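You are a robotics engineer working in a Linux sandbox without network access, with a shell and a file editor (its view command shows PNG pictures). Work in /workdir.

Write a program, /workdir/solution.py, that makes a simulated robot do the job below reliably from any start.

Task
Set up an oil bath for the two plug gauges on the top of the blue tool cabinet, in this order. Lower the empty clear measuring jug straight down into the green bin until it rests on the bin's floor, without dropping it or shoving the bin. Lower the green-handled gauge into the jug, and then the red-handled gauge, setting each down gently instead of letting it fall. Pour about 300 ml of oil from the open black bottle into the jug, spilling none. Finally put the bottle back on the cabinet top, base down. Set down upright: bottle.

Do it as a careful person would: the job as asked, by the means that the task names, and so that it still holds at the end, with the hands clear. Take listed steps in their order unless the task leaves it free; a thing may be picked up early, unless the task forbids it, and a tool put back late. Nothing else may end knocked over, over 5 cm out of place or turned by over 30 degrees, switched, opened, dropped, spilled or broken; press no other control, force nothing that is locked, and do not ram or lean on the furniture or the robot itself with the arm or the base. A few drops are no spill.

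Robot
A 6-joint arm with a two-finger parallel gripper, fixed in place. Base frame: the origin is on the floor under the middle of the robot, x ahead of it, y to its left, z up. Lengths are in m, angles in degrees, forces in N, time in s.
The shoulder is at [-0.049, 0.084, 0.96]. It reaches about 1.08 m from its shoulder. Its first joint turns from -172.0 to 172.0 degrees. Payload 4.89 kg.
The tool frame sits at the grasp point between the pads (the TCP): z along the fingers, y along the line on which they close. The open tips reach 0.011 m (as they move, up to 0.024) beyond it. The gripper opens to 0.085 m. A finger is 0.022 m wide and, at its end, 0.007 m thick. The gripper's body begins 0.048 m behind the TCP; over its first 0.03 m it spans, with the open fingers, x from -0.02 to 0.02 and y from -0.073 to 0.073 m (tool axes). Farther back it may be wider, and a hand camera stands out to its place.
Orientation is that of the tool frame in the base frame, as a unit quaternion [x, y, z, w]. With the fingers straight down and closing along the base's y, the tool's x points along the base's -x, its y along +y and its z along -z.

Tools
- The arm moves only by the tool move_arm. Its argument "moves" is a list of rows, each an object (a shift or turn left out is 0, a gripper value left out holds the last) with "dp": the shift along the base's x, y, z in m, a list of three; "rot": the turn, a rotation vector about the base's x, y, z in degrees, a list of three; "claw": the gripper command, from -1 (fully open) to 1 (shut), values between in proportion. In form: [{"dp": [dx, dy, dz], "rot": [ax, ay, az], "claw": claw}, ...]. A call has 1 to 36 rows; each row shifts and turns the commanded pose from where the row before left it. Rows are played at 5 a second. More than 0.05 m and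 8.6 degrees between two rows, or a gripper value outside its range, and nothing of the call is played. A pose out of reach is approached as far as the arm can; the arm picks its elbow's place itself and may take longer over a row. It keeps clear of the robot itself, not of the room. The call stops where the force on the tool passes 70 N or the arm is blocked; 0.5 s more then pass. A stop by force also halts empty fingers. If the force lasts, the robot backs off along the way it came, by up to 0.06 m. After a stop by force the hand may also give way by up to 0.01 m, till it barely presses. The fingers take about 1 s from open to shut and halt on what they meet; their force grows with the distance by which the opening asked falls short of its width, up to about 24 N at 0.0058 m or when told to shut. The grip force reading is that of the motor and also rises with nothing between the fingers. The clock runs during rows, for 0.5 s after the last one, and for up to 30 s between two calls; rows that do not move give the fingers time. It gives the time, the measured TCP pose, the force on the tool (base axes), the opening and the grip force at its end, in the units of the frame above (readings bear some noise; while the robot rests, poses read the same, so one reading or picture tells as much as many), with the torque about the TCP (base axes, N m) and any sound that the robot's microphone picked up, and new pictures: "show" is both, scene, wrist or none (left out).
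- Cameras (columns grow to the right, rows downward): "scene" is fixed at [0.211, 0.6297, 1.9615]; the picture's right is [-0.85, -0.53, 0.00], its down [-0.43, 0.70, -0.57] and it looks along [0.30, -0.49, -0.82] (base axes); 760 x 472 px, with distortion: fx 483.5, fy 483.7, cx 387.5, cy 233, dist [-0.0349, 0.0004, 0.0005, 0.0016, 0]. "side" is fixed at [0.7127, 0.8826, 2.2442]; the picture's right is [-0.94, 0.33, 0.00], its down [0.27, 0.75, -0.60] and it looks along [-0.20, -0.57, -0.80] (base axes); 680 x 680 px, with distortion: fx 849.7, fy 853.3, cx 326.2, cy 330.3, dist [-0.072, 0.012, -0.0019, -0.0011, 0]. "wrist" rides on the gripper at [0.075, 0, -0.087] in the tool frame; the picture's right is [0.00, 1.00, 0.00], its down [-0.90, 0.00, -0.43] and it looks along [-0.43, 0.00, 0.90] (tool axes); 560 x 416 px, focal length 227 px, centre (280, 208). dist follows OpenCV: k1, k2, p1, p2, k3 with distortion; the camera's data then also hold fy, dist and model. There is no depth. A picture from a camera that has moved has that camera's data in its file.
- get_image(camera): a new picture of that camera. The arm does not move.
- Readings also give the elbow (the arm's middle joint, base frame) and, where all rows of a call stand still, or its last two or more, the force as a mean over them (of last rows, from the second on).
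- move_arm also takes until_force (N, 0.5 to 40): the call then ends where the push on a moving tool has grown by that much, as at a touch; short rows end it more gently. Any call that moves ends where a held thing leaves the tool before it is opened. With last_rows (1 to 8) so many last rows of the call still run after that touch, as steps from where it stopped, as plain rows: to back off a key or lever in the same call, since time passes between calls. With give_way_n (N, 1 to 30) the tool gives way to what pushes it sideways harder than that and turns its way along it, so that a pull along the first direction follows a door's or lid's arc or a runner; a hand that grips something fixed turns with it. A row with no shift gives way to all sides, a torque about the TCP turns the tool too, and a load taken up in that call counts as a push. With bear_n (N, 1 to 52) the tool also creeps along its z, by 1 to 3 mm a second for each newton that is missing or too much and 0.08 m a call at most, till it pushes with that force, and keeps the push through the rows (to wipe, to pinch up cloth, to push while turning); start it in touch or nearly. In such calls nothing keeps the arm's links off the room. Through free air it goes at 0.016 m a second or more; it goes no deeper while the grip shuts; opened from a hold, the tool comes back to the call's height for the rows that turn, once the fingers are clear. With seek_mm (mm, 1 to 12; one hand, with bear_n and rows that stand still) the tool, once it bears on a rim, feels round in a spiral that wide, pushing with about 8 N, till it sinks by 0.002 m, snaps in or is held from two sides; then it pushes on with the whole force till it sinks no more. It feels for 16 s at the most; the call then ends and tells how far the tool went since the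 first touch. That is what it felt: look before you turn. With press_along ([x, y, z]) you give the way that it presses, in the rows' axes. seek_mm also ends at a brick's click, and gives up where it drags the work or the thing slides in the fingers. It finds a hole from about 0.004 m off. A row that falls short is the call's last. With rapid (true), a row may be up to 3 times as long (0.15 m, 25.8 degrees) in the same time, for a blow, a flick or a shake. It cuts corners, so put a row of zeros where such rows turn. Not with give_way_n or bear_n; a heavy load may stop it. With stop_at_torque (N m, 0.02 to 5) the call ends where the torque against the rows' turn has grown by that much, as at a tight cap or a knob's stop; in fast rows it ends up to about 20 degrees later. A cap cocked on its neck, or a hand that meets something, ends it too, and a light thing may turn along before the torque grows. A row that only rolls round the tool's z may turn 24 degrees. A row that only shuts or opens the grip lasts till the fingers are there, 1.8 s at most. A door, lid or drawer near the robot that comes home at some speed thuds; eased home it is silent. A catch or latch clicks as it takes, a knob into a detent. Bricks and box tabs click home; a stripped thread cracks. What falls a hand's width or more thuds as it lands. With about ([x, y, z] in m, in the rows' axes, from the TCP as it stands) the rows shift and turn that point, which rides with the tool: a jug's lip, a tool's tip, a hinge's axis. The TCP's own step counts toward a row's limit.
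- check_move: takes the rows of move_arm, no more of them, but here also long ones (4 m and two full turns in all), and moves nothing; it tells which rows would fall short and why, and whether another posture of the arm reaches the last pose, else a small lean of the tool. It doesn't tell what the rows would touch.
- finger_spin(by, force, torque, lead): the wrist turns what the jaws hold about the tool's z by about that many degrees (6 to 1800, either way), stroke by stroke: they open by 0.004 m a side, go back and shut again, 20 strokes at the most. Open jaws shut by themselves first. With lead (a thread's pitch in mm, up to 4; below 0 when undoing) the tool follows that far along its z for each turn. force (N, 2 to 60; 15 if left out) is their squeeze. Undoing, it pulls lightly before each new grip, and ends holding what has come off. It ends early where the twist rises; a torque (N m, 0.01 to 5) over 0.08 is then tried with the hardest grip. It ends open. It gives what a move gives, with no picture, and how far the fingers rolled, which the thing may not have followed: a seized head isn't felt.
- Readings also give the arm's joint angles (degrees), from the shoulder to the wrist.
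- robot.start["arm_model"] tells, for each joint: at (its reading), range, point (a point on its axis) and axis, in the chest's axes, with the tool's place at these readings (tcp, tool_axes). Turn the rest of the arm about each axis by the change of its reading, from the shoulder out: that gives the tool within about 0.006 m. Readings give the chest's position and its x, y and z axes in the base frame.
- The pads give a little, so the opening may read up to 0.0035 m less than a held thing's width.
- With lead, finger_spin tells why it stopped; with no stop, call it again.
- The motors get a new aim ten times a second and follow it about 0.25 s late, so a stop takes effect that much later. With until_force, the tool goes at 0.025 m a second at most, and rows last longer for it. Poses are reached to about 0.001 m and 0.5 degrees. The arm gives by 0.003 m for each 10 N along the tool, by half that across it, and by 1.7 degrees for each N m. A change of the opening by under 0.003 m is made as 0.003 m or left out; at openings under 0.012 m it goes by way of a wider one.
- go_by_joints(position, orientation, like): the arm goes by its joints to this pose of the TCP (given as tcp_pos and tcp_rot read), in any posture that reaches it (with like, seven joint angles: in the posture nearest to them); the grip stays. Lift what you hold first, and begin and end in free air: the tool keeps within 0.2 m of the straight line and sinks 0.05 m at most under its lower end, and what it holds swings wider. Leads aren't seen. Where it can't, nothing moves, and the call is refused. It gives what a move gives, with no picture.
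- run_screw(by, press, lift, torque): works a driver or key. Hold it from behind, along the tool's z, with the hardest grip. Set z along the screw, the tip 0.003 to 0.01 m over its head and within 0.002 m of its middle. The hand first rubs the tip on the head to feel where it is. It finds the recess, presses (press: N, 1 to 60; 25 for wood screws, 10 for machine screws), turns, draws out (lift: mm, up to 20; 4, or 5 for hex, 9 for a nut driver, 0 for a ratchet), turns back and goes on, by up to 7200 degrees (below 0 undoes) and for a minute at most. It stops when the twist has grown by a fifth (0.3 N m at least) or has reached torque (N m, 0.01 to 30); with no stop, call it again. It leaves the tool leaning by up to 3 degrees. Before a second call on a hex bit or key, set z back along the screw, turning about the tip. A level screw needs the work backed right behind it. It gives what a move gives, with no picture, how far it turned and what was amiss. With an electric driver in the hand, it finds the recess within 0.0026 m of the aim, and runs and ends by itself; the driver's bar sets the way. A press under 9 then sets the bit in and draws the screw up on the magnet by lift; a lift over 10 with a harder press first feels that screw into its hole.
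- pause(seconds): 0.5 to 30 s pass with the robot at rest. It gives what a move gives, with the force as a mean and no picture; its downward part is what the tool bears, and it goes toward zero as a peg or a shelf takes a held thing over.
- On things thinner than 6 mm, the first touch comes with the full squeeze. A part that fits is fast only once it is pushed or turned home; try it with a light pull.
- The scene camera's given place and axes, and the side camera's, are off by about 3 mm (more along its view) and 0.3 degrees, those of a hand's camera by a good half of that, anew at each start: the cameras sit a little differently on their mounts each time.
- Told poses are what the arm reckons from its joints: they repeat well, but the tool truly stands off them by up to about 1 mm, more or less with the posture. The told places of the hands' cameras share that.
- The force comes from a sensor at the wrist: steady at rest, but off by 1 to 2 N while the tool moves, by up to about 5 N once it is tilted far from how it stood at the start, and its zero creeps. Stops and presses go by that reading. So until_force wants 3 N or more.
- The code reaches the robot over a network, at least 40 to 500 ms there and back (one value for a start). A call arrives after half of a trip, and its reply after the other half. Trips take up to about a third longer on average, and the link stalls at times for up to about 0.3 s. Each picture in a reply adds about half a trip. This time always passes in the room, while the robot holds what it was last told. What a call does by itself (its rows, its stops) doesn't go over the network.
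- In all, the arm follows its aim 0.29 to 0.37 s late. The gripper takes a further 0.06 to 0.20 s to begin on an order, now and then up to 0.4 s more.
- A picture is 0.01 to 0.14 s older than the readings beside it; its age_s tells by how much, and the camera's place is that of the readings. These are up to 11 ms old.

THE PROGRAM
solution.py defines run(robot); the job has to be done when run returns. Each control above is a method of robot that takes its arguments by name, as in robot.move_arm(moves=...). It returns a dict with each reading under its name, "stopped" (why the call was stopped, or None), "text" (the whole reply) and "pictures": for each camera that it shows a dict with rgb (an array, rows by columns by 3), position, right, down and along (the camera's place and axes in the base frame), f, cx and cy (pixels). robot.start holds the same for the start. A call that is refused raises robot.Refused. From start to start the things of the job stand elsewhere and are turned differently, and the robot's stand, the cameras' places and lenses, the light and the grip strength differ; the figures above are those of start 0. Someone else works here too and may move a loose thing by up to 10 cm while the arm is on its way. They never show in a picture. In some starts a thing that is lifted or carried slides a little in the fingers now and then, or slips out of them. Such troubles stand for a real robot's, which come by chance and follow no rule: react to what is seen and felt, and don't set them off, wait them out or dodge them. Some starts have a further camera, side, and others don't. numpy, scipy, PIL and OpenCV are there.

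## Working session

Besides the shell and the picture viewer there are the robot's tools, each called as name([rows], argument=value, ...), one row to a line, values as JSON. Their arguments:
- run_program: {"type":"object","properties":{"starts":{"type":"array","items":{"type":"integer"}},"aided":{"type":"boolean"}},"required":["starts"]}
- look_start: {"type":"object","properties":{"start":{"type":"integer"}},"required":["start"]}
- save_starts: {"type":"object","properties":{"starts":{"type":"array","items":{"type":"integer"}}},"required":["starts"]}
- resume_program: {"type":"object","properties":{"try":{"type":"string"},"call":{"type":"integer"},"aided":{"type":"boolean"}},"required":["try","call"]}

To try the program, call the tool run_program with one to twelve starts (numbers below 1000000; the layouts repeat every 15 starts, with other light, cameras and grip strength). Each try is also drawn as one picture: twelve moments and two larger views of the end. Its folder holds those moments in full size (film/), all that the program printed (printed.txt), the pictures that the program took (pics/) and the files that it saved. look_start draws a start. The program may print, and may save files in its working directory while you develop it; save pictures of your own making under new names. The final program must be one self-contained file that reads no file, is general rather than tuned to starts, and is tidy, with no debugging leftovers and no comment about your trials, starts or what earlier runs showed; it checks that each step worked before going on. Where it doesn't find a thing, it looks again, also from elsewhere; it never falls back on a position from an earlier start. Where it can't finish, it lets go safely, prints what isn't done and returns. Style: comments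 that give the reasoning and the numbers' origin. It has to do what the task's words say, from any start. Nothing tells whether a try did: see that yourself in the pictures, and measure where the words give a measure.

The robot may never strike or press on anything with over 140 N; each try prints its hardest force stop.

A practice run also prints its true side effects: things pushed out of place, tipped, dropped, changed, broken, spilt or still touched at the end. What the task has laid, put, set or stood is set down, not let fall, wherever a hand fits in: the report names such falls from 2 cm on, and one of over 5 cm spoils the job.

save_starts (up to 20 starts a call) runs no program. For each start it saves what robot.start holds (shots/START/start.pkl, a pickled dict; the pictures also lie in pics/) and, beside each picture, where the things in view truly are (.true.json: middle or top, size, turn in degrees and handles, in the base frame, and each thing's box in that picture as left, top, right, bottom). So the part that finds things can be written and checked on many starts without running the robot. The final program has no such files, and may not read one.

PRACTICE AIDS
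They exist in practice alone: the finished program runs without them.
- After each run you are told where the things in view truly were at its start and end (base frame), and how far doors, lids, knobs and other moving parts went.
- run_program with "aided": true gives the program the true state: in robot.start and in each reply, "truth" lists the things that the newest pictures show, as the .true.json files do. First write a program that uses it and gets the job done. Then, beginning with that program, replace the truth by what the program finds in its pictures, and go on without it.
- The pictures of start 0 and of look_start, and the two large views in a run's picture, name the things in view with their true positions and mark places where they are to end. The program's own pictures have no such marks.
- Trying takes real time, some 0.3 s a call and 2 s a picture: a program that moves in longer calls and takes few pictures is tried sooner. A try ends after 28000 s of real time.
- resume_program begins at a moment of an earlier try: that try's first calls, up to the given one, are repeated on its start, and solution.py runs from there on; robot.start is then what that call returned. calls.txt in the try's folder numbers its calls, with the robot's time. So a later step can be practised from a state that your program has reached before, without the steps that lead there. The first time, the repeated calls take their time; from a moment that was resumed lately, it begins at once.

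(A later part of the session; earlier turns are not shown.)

```bash
cd /workdir && sed -n 321,620p src/40_job.py
```

```text
            way = arm.route(raised(aim, height), then=[aim])
            if way:
                break
        else:
            raise Again(f'no clear way was found for the {NAMES[name]}')
        arm.move(*way)
        self.check_tall_things(but=name)
        view = self.view_past_load()
        if into:
            self.confirm(into, view)
        aim = self.aim_to_put(target())
        above = raised(aim, height)
        touched = arm.feel_to(above) or arm.feel_to(raised(aim, 0.025))
        if not touched:
            self.see_grip(arm.wrist_view())
            aim = self.aim_to_put(target())
            touched = arm.feel_to(raised(aim, 0.02)) or arm.feel_to(raised(aim, -0.012), step=0.002)
        LOG('touch', name, touched, arm.aim - aim, arm.reading['ft_force'])
        # An unseen slide brings the touch a little early; the other gauge's plug, by 0.025 m.
        if not touched or arm.aim[2] > aim[2] + 0.016:
            arm.move(above, step=0.015)
            self.misses += 1
            raise Again(f'the {NAMES[name]} did not come to rest at the right height')
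        self.things[name], arm.load, self.misses = target(), None, 0
        arm.set_opening(release or hold.opening)
        LOG('released', name, arm.reading['ft_force'])
        arm.move(raised(arm.aim, 0.07) if into else backed(arm.aim, hold.standoff), step=0.01)

    def free_spots(self, name, hold, then=None):
        """Bare places where the held thing can be stood, and be taken by `then`; nearest first."""
        shell = KINDS[name].shell
        foot = np.vstack([shell * (part, part, 0) for part in (0.35, 0.7, 1)])
        spots = [upright(place(self.room.cabinet, (x, y, 0)), yaw) for x in np.arange(-0.16, 0.17, 0.02)
                 for y in np.arange(-0.26, 0.27, 0.02) for yaw in range(0, 360, 15)]
        for spot in sorted(spots, key=lambda spot: apart(spot, self.things[name])):
            if (self.is_bare(place(spot, foot))
                    and self.room.distance(place(spot, shell), (name, 'mat')).min() > 0.025
                    and (not then or max(self.room_for(then, turned(spot, UP, turn, origin(spot)), name)
                                         for turn in then.turns) > 0.02)
                    and self.room_for(hold, spot, name) > 0.02):
                yield spot

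    def put_back(self):
        """Stand the held thing where it was taken, or 0.05 m further off for each failed try."""
        hold, taken = self.taken
        spots = chain([taken], self.free_spots(self.arm.load.name, hold))
        self.set_down(islice((spot for spot in spots if apart(spot, taken) >= 0.05 * self.misses), 8), 0.05)

    def right_the_bottle(self):
        """After a pour that was broken off, this comes before anything else."""
        aim = self.arm.aim
        if self.holds_bottle() and aim[4] > DIP + 10:
            self.arm.move(np.r_[raised(aim, 0.05)[:4], DIP, 0], turn=4)

    def let_go(self):
        """Give up safely: put down what is held, and lift the hand clear."""
        arm = self.arm
        if arm.load:
            self.put_back()
        if self.room:
            arm.move(raised(arm.aim, max(Arm.MARGIN - arm.headroom([arm.aim])[0], 0)))

    # ------------------------------------------------------------ the steps

    def roomiest(self, hold, spots, name, into):
        """The spots as (the hand's room there, spot), best first; earlier ones win a near tie."""
        rooms = [min(self.room_for(hold, self.things[into] @ spot, name, ('bin', 'jug', 'green')), 0.025)
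                 for spot in spots]
        return [(rooms[i], spots[i]) for i in np.argsort(0.001 * np.arange(len(spots)) - rooms)]

    def jug_is_in_bin(self):
        x, y, _ = local_to(self.things['bin'], origin(self.things['jug']))
        return abs(x) < BIN[0] - JUG_FOOT_R and abs(y) < BIN[1] - JUG_FOOT_R

    def jug_into_bin(self):
        # Spout and handle lie along the bin, so the jug's axis stands 0.015 m off its middle.
        spots = [upright(FLOOR * UP - 0.015 * unit(yaw), yaw) for yaw in (0, 180)]
        if not self.arm.load:
            self.find('jug')
            if self.jug_is_in_bin():
                return
            self.pick_up('jug', JUG_HOLDS, lambda hold: self.roomiest(hold, spots, 'jug', 'bin')[0][0])
        self.find('bin')
        self.set_down([spot for room, spot in self.roomiest(self.taken[0], spots, 'jug', 'bin')
                       if room > Arm.TIGHT], BIN[2] + 0.03, 'bin', release=0.022)
        self.find('jug', 'bin')
        if not self.jug_is_in_bin():
            raise Again('the jug is not in the bin')

    def gauge_is_in_jug(self, name):
        return apart(self.things[name], self.things['jug']) < JUG_FOOT_R - 0.01

    def gauge_spots(self, name):
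        """Places in the jug, each turned so that the leaning hand is over the jug's middle."""
        if name == 'green':
            # Best across the jug: the fingers' links then lie toward the spout, where it is widest.
            yaws = [side + turn for turn in (0, 15, -15, 30, -30, 45, -45, 60, -60, 90) for side in (90, 270)]
        else:
            to_green = bearing(local_to(self.things['jug'], origin(self.things['green'])))
            yaws = [to_green + turn for turn in (0, 10, -10, 20, -20)]
        # If it caught on the other plug it goes further out; the sloping wall guides it down.
        offset = GAUGE_OFFSET + 0.003 * min(self.misses, 2) * (name == 'red')
        return [upright(FLOOR * UP - offset * unit(yaw), yaw) for yaw in yaws]

    def gauge_into_jug(self, name):
        def choices(hold):
            spots = self.gauge_spots(name)
            if name == 'green':
                # The place opposite has to be within reach for the red one.
                spots = [spot for spot in spots if self.roomiest(
                    hold, [upright(np.zeros(3), 180) @ spot], name, 'jug')[0][0] > 0.01] or spots
            return self.roomiest(hold, spots, name, 'jug')

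        if not self.arm.load:
            self.find(name)
            if self.gauge_is_in_jug(name):
                return
            self.pick_up(name, GAUGE_HOLDS, lambda hold: choices(hold)[0][0])
        self.find('jug', 'bin', *['green'] * (name == 'red'))
        self.set_down([spot for room, spot in choices(self.taken[0]) if room > Arm.TIGHT],
                      JUG_H + 0.025, 'jug', release=0.027)
        self.confirm(name, self.arm.wrist_view())

    def take_bottle(self):
        """Take it by its side; where the hand can't get at that, move it by its neck first."""
        if not self.arm.load:
            self.find('bottle')
            if self.choose('bottle', BODY_HOLDS)[0] < 0.008:
                self.map_the_mat(self.views_of_the_mat(0.14))
                self.find('bottle')
                self.pick_up('bottle', NECK_HOLDS)
        if self.arm.load and self.taken[0] in NECK_HOLDS:
            self.set_down(islice(self.free_spots('bottle', *NECK_HOLDS, *BODY_HOLDS), 8), 0.05)
            self.find('bottle')
        if not self.arm.load:
            self.pick_up('bottle', BODY_HOLDS)

    def pouring_aim(self, heading, tilt):
        """The tilted bottle with its lip 0.02 m short of the jug's axis, as low as is safe."""
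        pose = turned(upright(np.zeros(3), heading), unit(heading + 90), tilt, np.zeros(3))
        lip = origin(self.things['jug']) + JUG_H * UP - 0.02 * unit(heading)
        pose = shifted(pose, lip - place(pose, (NECK_R, 0, BOTTLE_H)))
        lifts = np.arange(0.02, 0.26, 0.005)
        room = self.room.distance(place(pose, BOTTLE_SHELL) + lifts[:, None, None] * UP, ('bottle',))
        # 0.018 m leaves room for a slide in the fingers.
        blocked = np.flatnonzero(room.min(1) < 0.018)
        lift = lifts[min(blocked[-1] + 1, len(lifts) - 1) if len(blocked) else 0]
        return headed(raised(self.aim_to_put(pose), lift), heading)

    def pouring_heading(self):
        def merit(heading):
            aims = [self.pouring_aim(heading, tilt) for tilt in (0, 25, 50, 65, 80, 105)]
            room = self.arm.clearance(along(aims), self.arm.opening, self.arm.load).min()
            hand = self.arm.clearance(along(aims), self.arm.opening, None, ('bottle',)).min()
            return (min(room, 0.012) * 5 + min(hand, 0.04) - 0.1 * aims[3][2]
                    - 0.00005 * abs(wrap(heading - self.arm.aim[3]))), room, heading, aims

        for _, room, heading, aims in sorted(map(merit, range(0, 360, 15)), reverse=True):
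            if room > Arm.TIGHT and self.arm.route(aims[0], aims[1:]):
                return heading
        raise Again('there is no room to pour')

    def weigh(self, aim):
        """The held bottle's weight in ml of oil, up to a constant.

        The force reading is off by 50 ml anew after each move, but the torque at the sensor is
        good to 4 ml at this lever, as long as the hand's pitch is the same.
        """
        arm, torques = self.arm, []
        arm.move(aim, step=0.02, turn=3.0)
        for _ in range(5):
            reading = arm.call(arm.robot.pause, seconds=0.5)
            torques.append(reading['torque'] + np.cross(SENSOR * arm.pose[:3, 2], reading['ft_force']))
        lever = SENSOR * np.cos(np.radians(aim[4])) - BODY_HOLDS[0].aim[0]
        LOG('weigh', np.mean(torques, 0) @ unit(aim[3] + 90) / lever / N_PER_ML, arm.aim[4])
        return np.mean(torques, 0) @ unit(aim[3] + 90) / lever / N_PER_ML

    def pour_portion(self, heading, portion):
        """Tilt the bottle step by step till about so many ml have run out, and right it again."""
        arm, meter = self.arm, Meter()

        def tilt_to(*tilts, turn=3.0):
            arm.move(*[self.pouring_aim(heading, tilt) for tilt in tilts], turn=turn, step=0.02)

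        tilt_to(15, 30, 44)  # even a full bottle doesn't run yet
        self.see_grip(arm.wrist_view())
        tilt = max(self.tilt - 8, 44)
        tilt_to(*np.linspace(44, tilt, 5))
        meter.tilted(arm.reading)
        try:
            while True:
                while len(meter.rest) < 4 or (meter.flow > 4.5 and meter.promised < portion - 5):
                    meter.read(arm.call(arm.robot.pause, seconds=0.5))
                LOG('meter', tilt, meter.poured, meter.flow, len(meter.rest))
                if meter.promised >= portion - 10:
                    break
                # Each degree lets out about 21 ml; 4 at a time keep the stream thin.
                further = tilt + np.clip((portion - meter.promised) / 21, 1, 4 if portion > 150 else 2.5)
                aim = self.pouring_aim(heading, further)
                if further > EMPTY_TILT or arm.clearance([aim], arm.opening, arm.load) < Arm.TIGHT:
                    break
                tilt = further
                tilt_to(tilt)
                meter.tilted(arm.reading)
        finally:
            self.tilt, self.poured = tilt, self.poured + meter.promised
            if arm.load:
                # A quick tilt back cuts the stream; the last drops fall while the lip is still there.
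                tilt_to(tilt - 12, turn=6)
                arm.call(arm.robot.pause, seconds=2)
                tilt_to(*np.linspace(tilt - 12, 20, 6)[1:])

    def pour(self):
        arm = self.arm
        self.take_bottle()
        self.find('jug', 'bin')
        heading = self.pouring_heading()
        scales = raised(self.pouring_aim(heading, 0), 0.02)
        arm.travel(scales)
        at_first = self.weigh(scales) + self.poured
        for _ in range(4):
            self.check_tall_things(but='bottle')
            # The meter errs by up to a fifth, so a large amount is left short, to be made up after.
            missing = WANTED_ML - self.poured
            self.pour_portion(heading, missing if missing < 150 else 0.7 * missing)
            self.poured = at_first - self.weigh(scales)
            LOG('poured', self.poured)
            if self.poured > WANTED_ML - 20:
                return
            if self.tilt > EMPTY_TILT - 4:
                raise Trouble(f'the bottle held only {self.poured:.0f} ml')
        raise Again(f'only {self.poured:.0f} ml have run out')

    def oil_seen(self):
        """The oil in the jug by its level, in ml, or None if the level doesn't show."""
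        # Slanting views from opposite sides, so that an error in the jug's place cancels.
        views = self.view_from_above('jug', 5) + self.view_from_above('jug', -5)
        jug = self.sight('jug', views) if views else None
        if jug is None:
            return None
        heights, levels = np.arange(0.01, 0.09, 0.0005), []
        for view in views:
            totals, seen = np.array([match(oil_model(height), [view], jug, np.zeros((1, 3)), 0.001)
                                     for height in heights])[..., 0].T
            quality = totals / np.maximum(seen, 20)
            LOG('level', heights[quality.argmax()], quality.max(), self.poured)
            if quality.max() > 0.2:
                levels.append(heights[quality.argmax()])
        return np.interp(np.mean(levels), *JUG_MARKS) - GAUGES_ML if len(levels) == 2 else None

    def bottle_back(self):
        if self.arm.load:
            self.put_back()
        self.find('bottle')

    def check_oil(self):
        seen = self.oil_seen()
        print(f'Oil by weight: {self.poured:.0f} ml; by its level:',
              'not seen' if seen is None else f'{seen:.0f} ml')
        # The level is good to about 15 ml, the weighing to about 10.
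        if max(abs(ml - WANTED_ML) for ml in (self.poured, seen) if ml is not None) > 60:
            raise Trouble(f'that is not about {WANTED_ML} ml')

    def attempt(self, what, step):
        """Do a step, beginning it anew where that may help.  True if it is done."""
        for _ in range(6):
            try:
                self.right_the_bottle()
                step()
                return True
            except (Again, self.arm.robot.Refused) as why:
                print(f'{what}: {why}')
            except Trouble as why:
                print(f'{what}: {why}')
                break
        return False


def run(robot):
    job = Job(robot)
    steps = [('finding the things', job.survey),
             ('lowering the jug into the bin', job.jug_into_bin),
             ('lowering the green gauge into the jug', lambda: job.gauge_into_jug('green')),
             ('lowering the red gauge into the jug', lambda: job.gauge_into_jug('red')),
             ('pouring the oil', job.pour),
             ('putting the bottle back', job.bottle_back),
             ('checking the oil', job.check_oil)]
    for done, (what, step) in enumerate(steps):
        if not job.attempt(what, step):
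            job.attempt('letting go', job.let_go)
            print('Not done: ' + '; '.join(what for what, _ in steps[done:]))
            if job.arm.load:
                print(f'The {NAMES[job.arm.load.name]} is still held: there was no safe place for it.')
            return
    print('Done.')
```

```bash
cd /workdir && ls; ls tries | tail -15; cat dev/moves.py | head -40; cat dev/calls.py | head -30; cat dev/t39.py
```

```text
dev
pics
runs
shots
solution.py
src
start0
# true moves of things that were not held
from show import *
for r in sys.argv[1:]:
    L=load(r); T={}; n=0; out=[]; grip=0; last={}
    for k,a in L:
        if k=='log': continue
        o=a if k=='start' else a[1]; n+=k!='start'
        for t in o.get('truth') or []:
            c=t.get('centre'); nm=t['name']
            if c is None: continue
            if nm in T and abs(c[2]-T[nm][0][2])<.002 and c[2]<1.075 and np.hypot(*(np.array(c)-T[nm][0])[:2])>.008 and not(nm.endswith('jug') and c[2]>1.04): out.append('%s %d-%d %.0fmm'%(nm,T[nm][1],n,np.hypot(*(np.array(c)-T[nm][0])[:2])*1e3))
            T[nm]=(np.array(c),n)
    print(r,out)
from show import *
np.set_printoptions(suppress=True)
r=sys.argv[1]; a0=int(sys.argv[2]); a1=int(sys.argv[3]) if len(sys.argv)>3 else 10**6
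L=load(r); n=0
for i,(k,a) in enumerate(L):
    if k in('start','log'): continue
    n+=1; kw,o=a
    if a0<=n<=a1:
        if k=='check_move': print(n,k,o['text'][:90]); continue
        if k=='get_image': print(n,f'[{i}]',k,kw['camera']); continue
        print(n,f'[{i}]',k,len(kw.get('moves',())),'uf' if kw.get('until_force') else '',o.get('time_s'),np.round(aim_of(tcp_pose(o)),3),'J',o.get('joint angles'),'op',o['opening'],'F',o['ft_force'],o['stopped'] or '', o['text'][:int(os.environ.get('TX',0))])
from show import *
for r in sys.argv[1:]:
    L=load(r); out=[]; m=None; prev=0
    for k,a in L:
        if k!='log': continue
        if a[0]=='meter': m=a
        if a[0]=='poured':
            want=300-prev; want=want if want<150 else .7*want
            out.append('want %.0f meter %.0f(+%.0f) weighed %.0f'%(want,m[2],1.1*m[3],a[1]-prev)); prev=a[1]
    t=[(a[1][0],round(a[3][2]*1e3)) for k,a in L if k=='log' and a[0]=='touch']
    print(r[4:],' | '.join(out),t)ls: cannot access 'tries': No such file or directory
```

```bash
cd /workdir && ls runs | tail -14; cd dev; python calls.py 023_start16 12 30 | cut -c1-220; python moves.py $(ls ../runs | grep '^023')
```

```text
021_start7
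022_start4
023_start15
023_start16
023_start17
023_start18
023_start19
023_start20
023_start21
023_start22
023_start23
023_start24
023_start25
023_start29
12 [13] get_image wrist
13 check_move every row is in reach
14 [15] move_arm 12  22.2 [  0.458   0.31    1.253 179.632  98.262   0.318] J [24.4, -2.7, 0.0, 78.6, 83.3, 93.7, 24.5] op 0.0853 F [0.0, 0.0, -0.2]  
15 [16] get_image wrist
16 [18] move_arm 2  24.8 [  0.458   0.31    1.253 179.649  98.261   0.09 ] J [24.3, -2.7, 0.0, 78.7, 83.4, 93.5, 24.3] op 0.0303 F [0.2, -0.2, 0.1]  
17 check_move every row is in reach
18 [20] move_arm 8  27.3 [  0.443   0.406   1.226 211.     89.83    4.472] J [34.8, 9.0, 0.0, 67.9, 76.5, 94.5, 3.8] op 0.0303 F [-0.2, 0.4, -0.3]  
19 [21] get_image wrist
20 [23] move_arm 14 uf 31.4 [  0.443   0.406   1.16  210.995  89.941   4.503] J [34.7, 7.6, 0.0, 79.3, 86.6, 94.5, 3.8] op 0.0303 F [0.2, 0.4, 0.3]  
21 [24] get_image wrist
22 check_move every row is in reach
23 [27] move_arm 12  35.3 [  0.513   0.284   1.252 180.008  98.139  -0.114] J [18.8, 1.1, 0.0, 75.0, 83.9, 92.5, 18.6] op 0.0303 F [0.2, 0.5, 0.5]  
24 [28] get_image wrist
25 check_move every row is in reach
26 [31] move_arm 4  37.6 [  0.529   0.365   1.252 179.992  98.024   0.114] J [26.4, 10.1, 0.0, 65.0, 82.2, 93.7, 26.2] op 0.0303 F [0.2, -0.4, -0.8]  
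27 [32] get_image wrist
28 [34] move_arm 2  39.8 [  0.529   0.365   1.253 180.     98.024  -0.   ] J [26.4, 10.0, 0.0, 65.0, 82.3, 93.6, 26.2] op 0.0303 F [0.1, -0.5, 0.0]  
29 check_move every row is in reach
30 [36] move_arm 4  41.5 [  0.524   0.37    1.215 190.954  94.653   1.945] J [26.8, 10.7, 0.0, 68.7, 83.3, 93.1, 15.6] op 0.0303 F [0.2, -0.2, 0.7]  
023_start15 []
023_start16 ['measuring jug 19-20 59mm', 'measuring jug 21-22 17mm']
023_start17 []
023_start18 []
023_start19 []
023_start20 []
023_start21 []
023_start22 []
023_start23 []
023_start24 []
023_start25 []
023_start29 []
```

```bash
cd /workdir/dev; python t39.py $(ls ../runs | grep -E '^02[23]') | cut -c1-200
```

```text
start4 want 210 meter 201(+5) weighed 191 | want 109 meter 73(+4) weighed 76 | want 33 meter 174(+4) weighed 220 [('b', -3), ('b', -3)]
start15 want 210 meter 200(+6) weighed 213 | want 87 meter 104(+4) weighed 114 [('j', 2), ('g', -1), ('r', 0), ('b', -1)]
start16 want 210 meter 207(+5) weighed 245 | want 55 meter 48(+5) weighed 69 [('j', 1), ('g', 0), ('r', 0), ('b', -3)]
start17 want 210 meter 209(+5) weighed 240 | want 60 meter 54(+3) weighed 67 [('j', -1), ('g', 0), ('r', 1), ('b', -4), ('b', -1)]
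start18 want 210 meter 206(+6) weighed 215 | want 85 meter 98(+2) weighed 113 [('j', 2), ('g', 0), ('r', 0), ('b', -4), ('b', 0)]
start19 want 210 meter 232(+4) weighed 243 | want 57 meter 49(+4) weighed 43 [('j', 1), ('g', -1), ('r', -1), ('b', -2)]
start20 want 210 meter 203(+10) weighed 187 | want 113 meter 130(+4) weighed 134 [('j', 0), ('g', 0), ('r', 0), ('b', -2)]
start21 want 210 meter 211(+3) weighed 225 | want 75 meter 72(+5) weighed 69 [('j', -1), ('g', -1), ('r', 1), ('b', -3)]
start22 want 210 meter 203(+7) weighed 177 | want 123 meter 113(+2) weighed 149 [('j', 0), ('g', 0), ('r', -1), ('b', -2), ('b', -3)]
start23 want 210 meter 214(+2) weighed 214 | want 86 meter 91(+4) weighed 75 [('j', 2), ('g', 1), ('r', 0), ('b', -4), ('b', 0)]
start24 want 210 meter 212(+4) weighed 246 | want 54 meter 48(+4) weighed 66 [('j', 0), ('g', 0), ('r', 0), ('b', -3)]
start25 want 210 meter 229(+3) weighed 217 | want 83 meter 90(+2) weighed 102 [('j', 2), ('g', 1), ('r', 0), ('b', -2), ('b', 0)]
start29 want 210 meter 219(+3) weighed 234 | want 66 meter 59(+4) weighed 78 [('j', 2), ('g', 0), ('r', 0), ('b', -3)]
```

```bash
cd /workdir; awk 'length>100 {c++} END {print c}' src/*.py; awk 'length>110 {print FILENAME":"FNR": "length}' src/*.py; grep -n "LOG(" src/*.py | cut -c1-70; cat dev/ed.py; cat dev/t7.py; python -m pyflakes --version; python -m pycodestyle --version
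```

```text
45
src/20_vision.py:226: 120
src/20_vision.py:228: 111
src/20_vision.py:367: 111
src/40_job.py:20: 118
src/30_arm.py:316:        LOG('camera', local_to(self.pose, origin(fit
src/40_job.py:147:        LOG('sight', name, same, other, last)
src/40_job.py:244:        LOG('grip', load.name, pose, quality, held)
src/40_job.py:338:        LOG('touch', name, touched, arm.aim - aim, a
src/40_job.py:346:        LOG('released', name, arm.reading['ft_force'
src/40_job.py:495:        LOG('weigh', np.mean(torques, 0) @ unit(aim[
src/40_job.py:514:                LOG('meter', tilt, meter.poured, met
src/40_job.py:547:            LOG('poured', self.poured)
src/40_job.py:566:            LOG('level', heights[quality.argmax()], 
def sub(f,a,b):
    s=open(f).read(); assert s.count(a)==1,(f,a,s.count(a)); open(f,'w').write(s.replace(a,b))
def between(f,a,b,new):
    s=open(f).read(); i=s.index(a); j=s.index(b,i); open(f,'w').write(s[:i]+new+s[j:])
H='src/10_head.py'; V='src/20_vision.py'; A='src/30_arm.py'; J='src/40_job.py'
# offline planning test with true poses
from common import *
def at(J,d,aim,op):
    P=tool_poses(aim); J.arm.reading=dict(d,opening=op,tcp_pos=origin(P),tcp_rot=Rotation.from_matrix(P[:3,:3]).as_quat())
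for s in range(15):
    d=pickle.load(open(f'shots/{s}/start.pkl','rb')); T=shot_truth(s)
    class Rb:
        start=d
        def check_move(s,moves): return {'text':'every row is in reach'}
    J=Job(Rb()); J.room=J.arm.room=Room(T['cabinet']); J.things=J.room.things
    J.things.update({k:T[k] for k in KINDS if k in T})
    out=[]
    t=time.time()
    for nm,H in (('jug',JUG_HOLDS),('green',GAUGE_HOLDS),('red',GAUGE_HOLDS),('bottle',BODY_HOLDS)):
        r,h,p=J.choose(nm,H)
        if nm=='jug':
            e=[(0,0)]; J.things["jug"]=J.things["bin"]@J.roomiest(h,[upright(FLOOR*UP-.015*unit(y),y) for y in (0,180)],"jug","bin")[0][1]
        elif nm!='bottle': del J.things[nm]
    out.append('%s %.3f %s h%.0f'%(nm,r,np.round(origin(p)[:2],2),h.on(p)[3]))
    if r>.01:
        J.arm.load=Load('bottle',np.linalg.inv(tool_poses(BODY_HOLDS[0].aim)),.057); at(J,d,raised(h.on(p),.04),.057)
        try: h=J.pouring_heading(); out.append("pour %d"%h)
        except Again as e: out.append(str(e))
    print(s,np.round(origin(J.things['jug'])[:2],2),*out,'%.1f'%(time.time()-t),sep=' | ')
python3.13: No module named pyflakes
python3.13: No module named pycodestyle
```

```bash
cd /workdir; awk 'length>100 {print FILENAME":"FNR": "$0}' src/*.py | cut -c5-
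```

```text
20_vision.py:17:         colours = {'green': g - np.maximum(r, b), 'red': r - 2 * np.maximum(g, b) + np.minimum(g, b),
20_vision.py:145: BOTTLE_PIECES = [np.vstack(rings) for rings in (BOTTLE_RINGS[:5], BOTTLE_RINGS[4:8], BOTTLE_RINGS[7:])]
20_vision.py:163:                           ((GAUGE_R, PLUG_H), (GAUGE_R, GAUGE_H - 0.003), (GAUGE_R - 0.003, GAUGE_H))])
20_vision.py:187:                                             for z in (-0.0271, 0.007)]), 40), 'light', 'inside', 0.2)
20_vision.py:226:                     uneven = view.sample(name, blur, pixels + lengthways) - view.sample(name, blur, pixels - lengthways)
20_vision.py:228:                     rise = (np.maximum(abs(rise), 2 * crest) - abs(uneven)) * ((4.9 - within) / 0.4).clip(0, 1)
20_vision.py:246:     return np.stack(np.meshgrid(*[k] * len(directions)), -1).reshape(-1, len(directions)) @ directions
20_vision.py:264:             fit = best_near(model, views, pose, (0, -turn, turn) if turn else (0,), step, 5, directions)
20_vision.py:287:             total, seen = match(model, [view], turned(held, tool[:3, 1], turn, origin(tool)), shifts, step)
20_vision.py:306:     fits = [refine(model, views, fit.pose, step / 2, kind.turn) for fit in finer[:2 if kind.turn else 4]]
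20_vision.py:339:         lip, border, mat = (edge > -0.004) & (edge < 0.016), (edge > -0.03) & (edge < -0.008), edge < 0
20_vision.py:367:         return (index >= 3).all() and (index < np.array(clean.shape) - 3).all() and clean[tuple(index.T)].all()
20_vision.py:398:     'bin': Kind(bin_lines, 0.012, range(0, 180, 15), range(0, 360, 10), 0.38, [(0, *BIN[:2], 0, BIN[2])]),
20_vision.py:400:                 [(0, 0, 0, 0.06, JUG_H), ((HANDLE_R - SPOUT_R) / 2, 0.075, 0, 0.012, JUG_H)], JUG_SHELL),
20_vision.py:402:                    [(0, 0.049, 0.019, 0.01, 0.168), (0, 0.02, 0, 0.024, 0.19), (0, 0, 0, 0.018, 0.222)],
20_vision.py:406:     'stamp': Kind(stamp_lines, 0.008, (0,), (0,), 0.35, [(0, 0, 0, 0.035, 0.03), (0, 0, 0, 0.016, 0.078)]),
30_arm.py:45:         count = np.ceil(max(np.linalg.norm((b - a)[:3]) / step, np.linalg.norm((b - a)[3:]) / turn, 1))
30_arm.py:125:         """For n poses: how far the joints are from their limits, and the links as spheres (n, k, 4)."""
30_arm.py:151:         elbow = self.upper * (ahead * np.sin(np.radians(q2))[:, None] + UP * np.cos(np.radians(q2))[:, None])
30_arm.py:155:                  + [(elbow + t * (wrist - elbow), 0.055 - 0.012 * t) for t in np.linspace(0, 0.8, 6)]
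30_arm.py:156:                  + [(wrist - 0.01 * left, 0.055), (wrist + offset / 2, 0.05), (wrist + offset, 0.058),
30_arm.py:193:         pose[:3] = np.c_[Rotation.from_quat(self.reading['tcp_rot']).as_matrix(), self.reading['tcp_pos']]
30_arm.py:257:             leaving = (np.delete(abs(path - start), 2, 1).max(1) < 1e-6) | (np.diff(room, prepend=-1) > 0)
30_arm.py:264:             if len(rows) <= 36 and 'every row is in reach' in self.robot.check_move(moves=rows)['text']:
30_arm.py:292:             raise Again(f"the arm didn't get to its aim ({self.reading['stopped'] or 'fell short'})")
30_arm.py:334: NAMES = {'bin': 'green bin', 'jug': 'measuring jug', 'bottle': 'oil bottle', 'stamp': 'rubber stamp',
40_job.py:20: JUG_HOLDS = [Hold((*(0.0572 * unit(azimuth) + 0.14 * UP), azimuth + 90 * side, pitch, 4.5 * side), 0.03, 0.0035, 0.06)
40_job.py:24: GAUGE_HOLDS = [Hold((0, 0, GAUGE_H + 0.003, 0, pitch, 0), 0.04, 0.019, 0.055, tuple(range(0, 360, 15)))
40_job.py:56:         self.poured += self.flow * self.DECAY * (1 - np.exp((self.time - self.tilted_at) / self.DECAY))
40_job.py:99:             arm.move(np.r_[arm.linkage.shoulder + 0.4 * unit(swing) + 0.4 * UP, swing + 180, 105, 0])
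40_job.py:162:         headings = list(yaw_of(self.room.cabinet) + 180 + np.array((0, 30, -30, 60, -60, 90, -90, 120, -120)))
40_job.py:215:         pose, last = self.sight(name, [view], turn=2.0 if name == 'bottle' else 0.0), self.things[name]
40_job.py:216:         moved = pose is not None and (apart(pose, last) > 0.015 or abs(wrap(yaw_of(pose) - yaw_of(last))) > 8)
40_job.py:221:             self.things[name] = shifted(pose, (origin(last) - origin(pose)) / 2 * (name == 'bottle'))
40_job.py:353:         spots = [upright(place(self.room.cabinet, (x, y, 0)), yaw) for x in np.arange(-0.16, 0.17, 0.02)
40_job.py:358:                     and (not then or max(self.room_for(then, turned(spot, UP, turn, origin(spot)), name)
40_job.py:367:         self.set_down(islice((spot for spot in spots if apart(spot, taken) >= 0.05 * self.misses), 8), 0.05)
40_job.py:387:         rooms = [min(self.room_for(hold, self.things[into] @ spot, name, ('bin', 'jug', 'green')), 0.025)
40_job.py:402:             self.pick_up('jug', JUG_HOLDS, lambda hold: self.roomiest(hold, spots, 'jug', 'bin')[0][0])
40_job.py:417:             yaws = [side + turn for turn in (0, 15, -15, 30, -30, 45, -45, 60, -60, 90) for side in (90, 270)]
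40_job.py:464:         room = self.room.distance(place(pose, BOTTLE_SHELL) + lifts[:, None, None] * UP, ('bottle',))
40_job.py:493:             torques.append(reading['torque'] + np.cross(SENSOR * arm.pose[:3, 2], reading['ft_force']))
40_job.py:518:                 further = tilt + np.clip((portion - meter.promised) / 21, 1, 4 if portion > 150 else 2.5)
40_job.py:528:                 # A quick tilt back cuts the stream; the last drops fall while the lip is still there.
40_job.py:613:                 print(f'The {NAMES[job.arm.load.name]} is still held: there was no safe place for it.')
```

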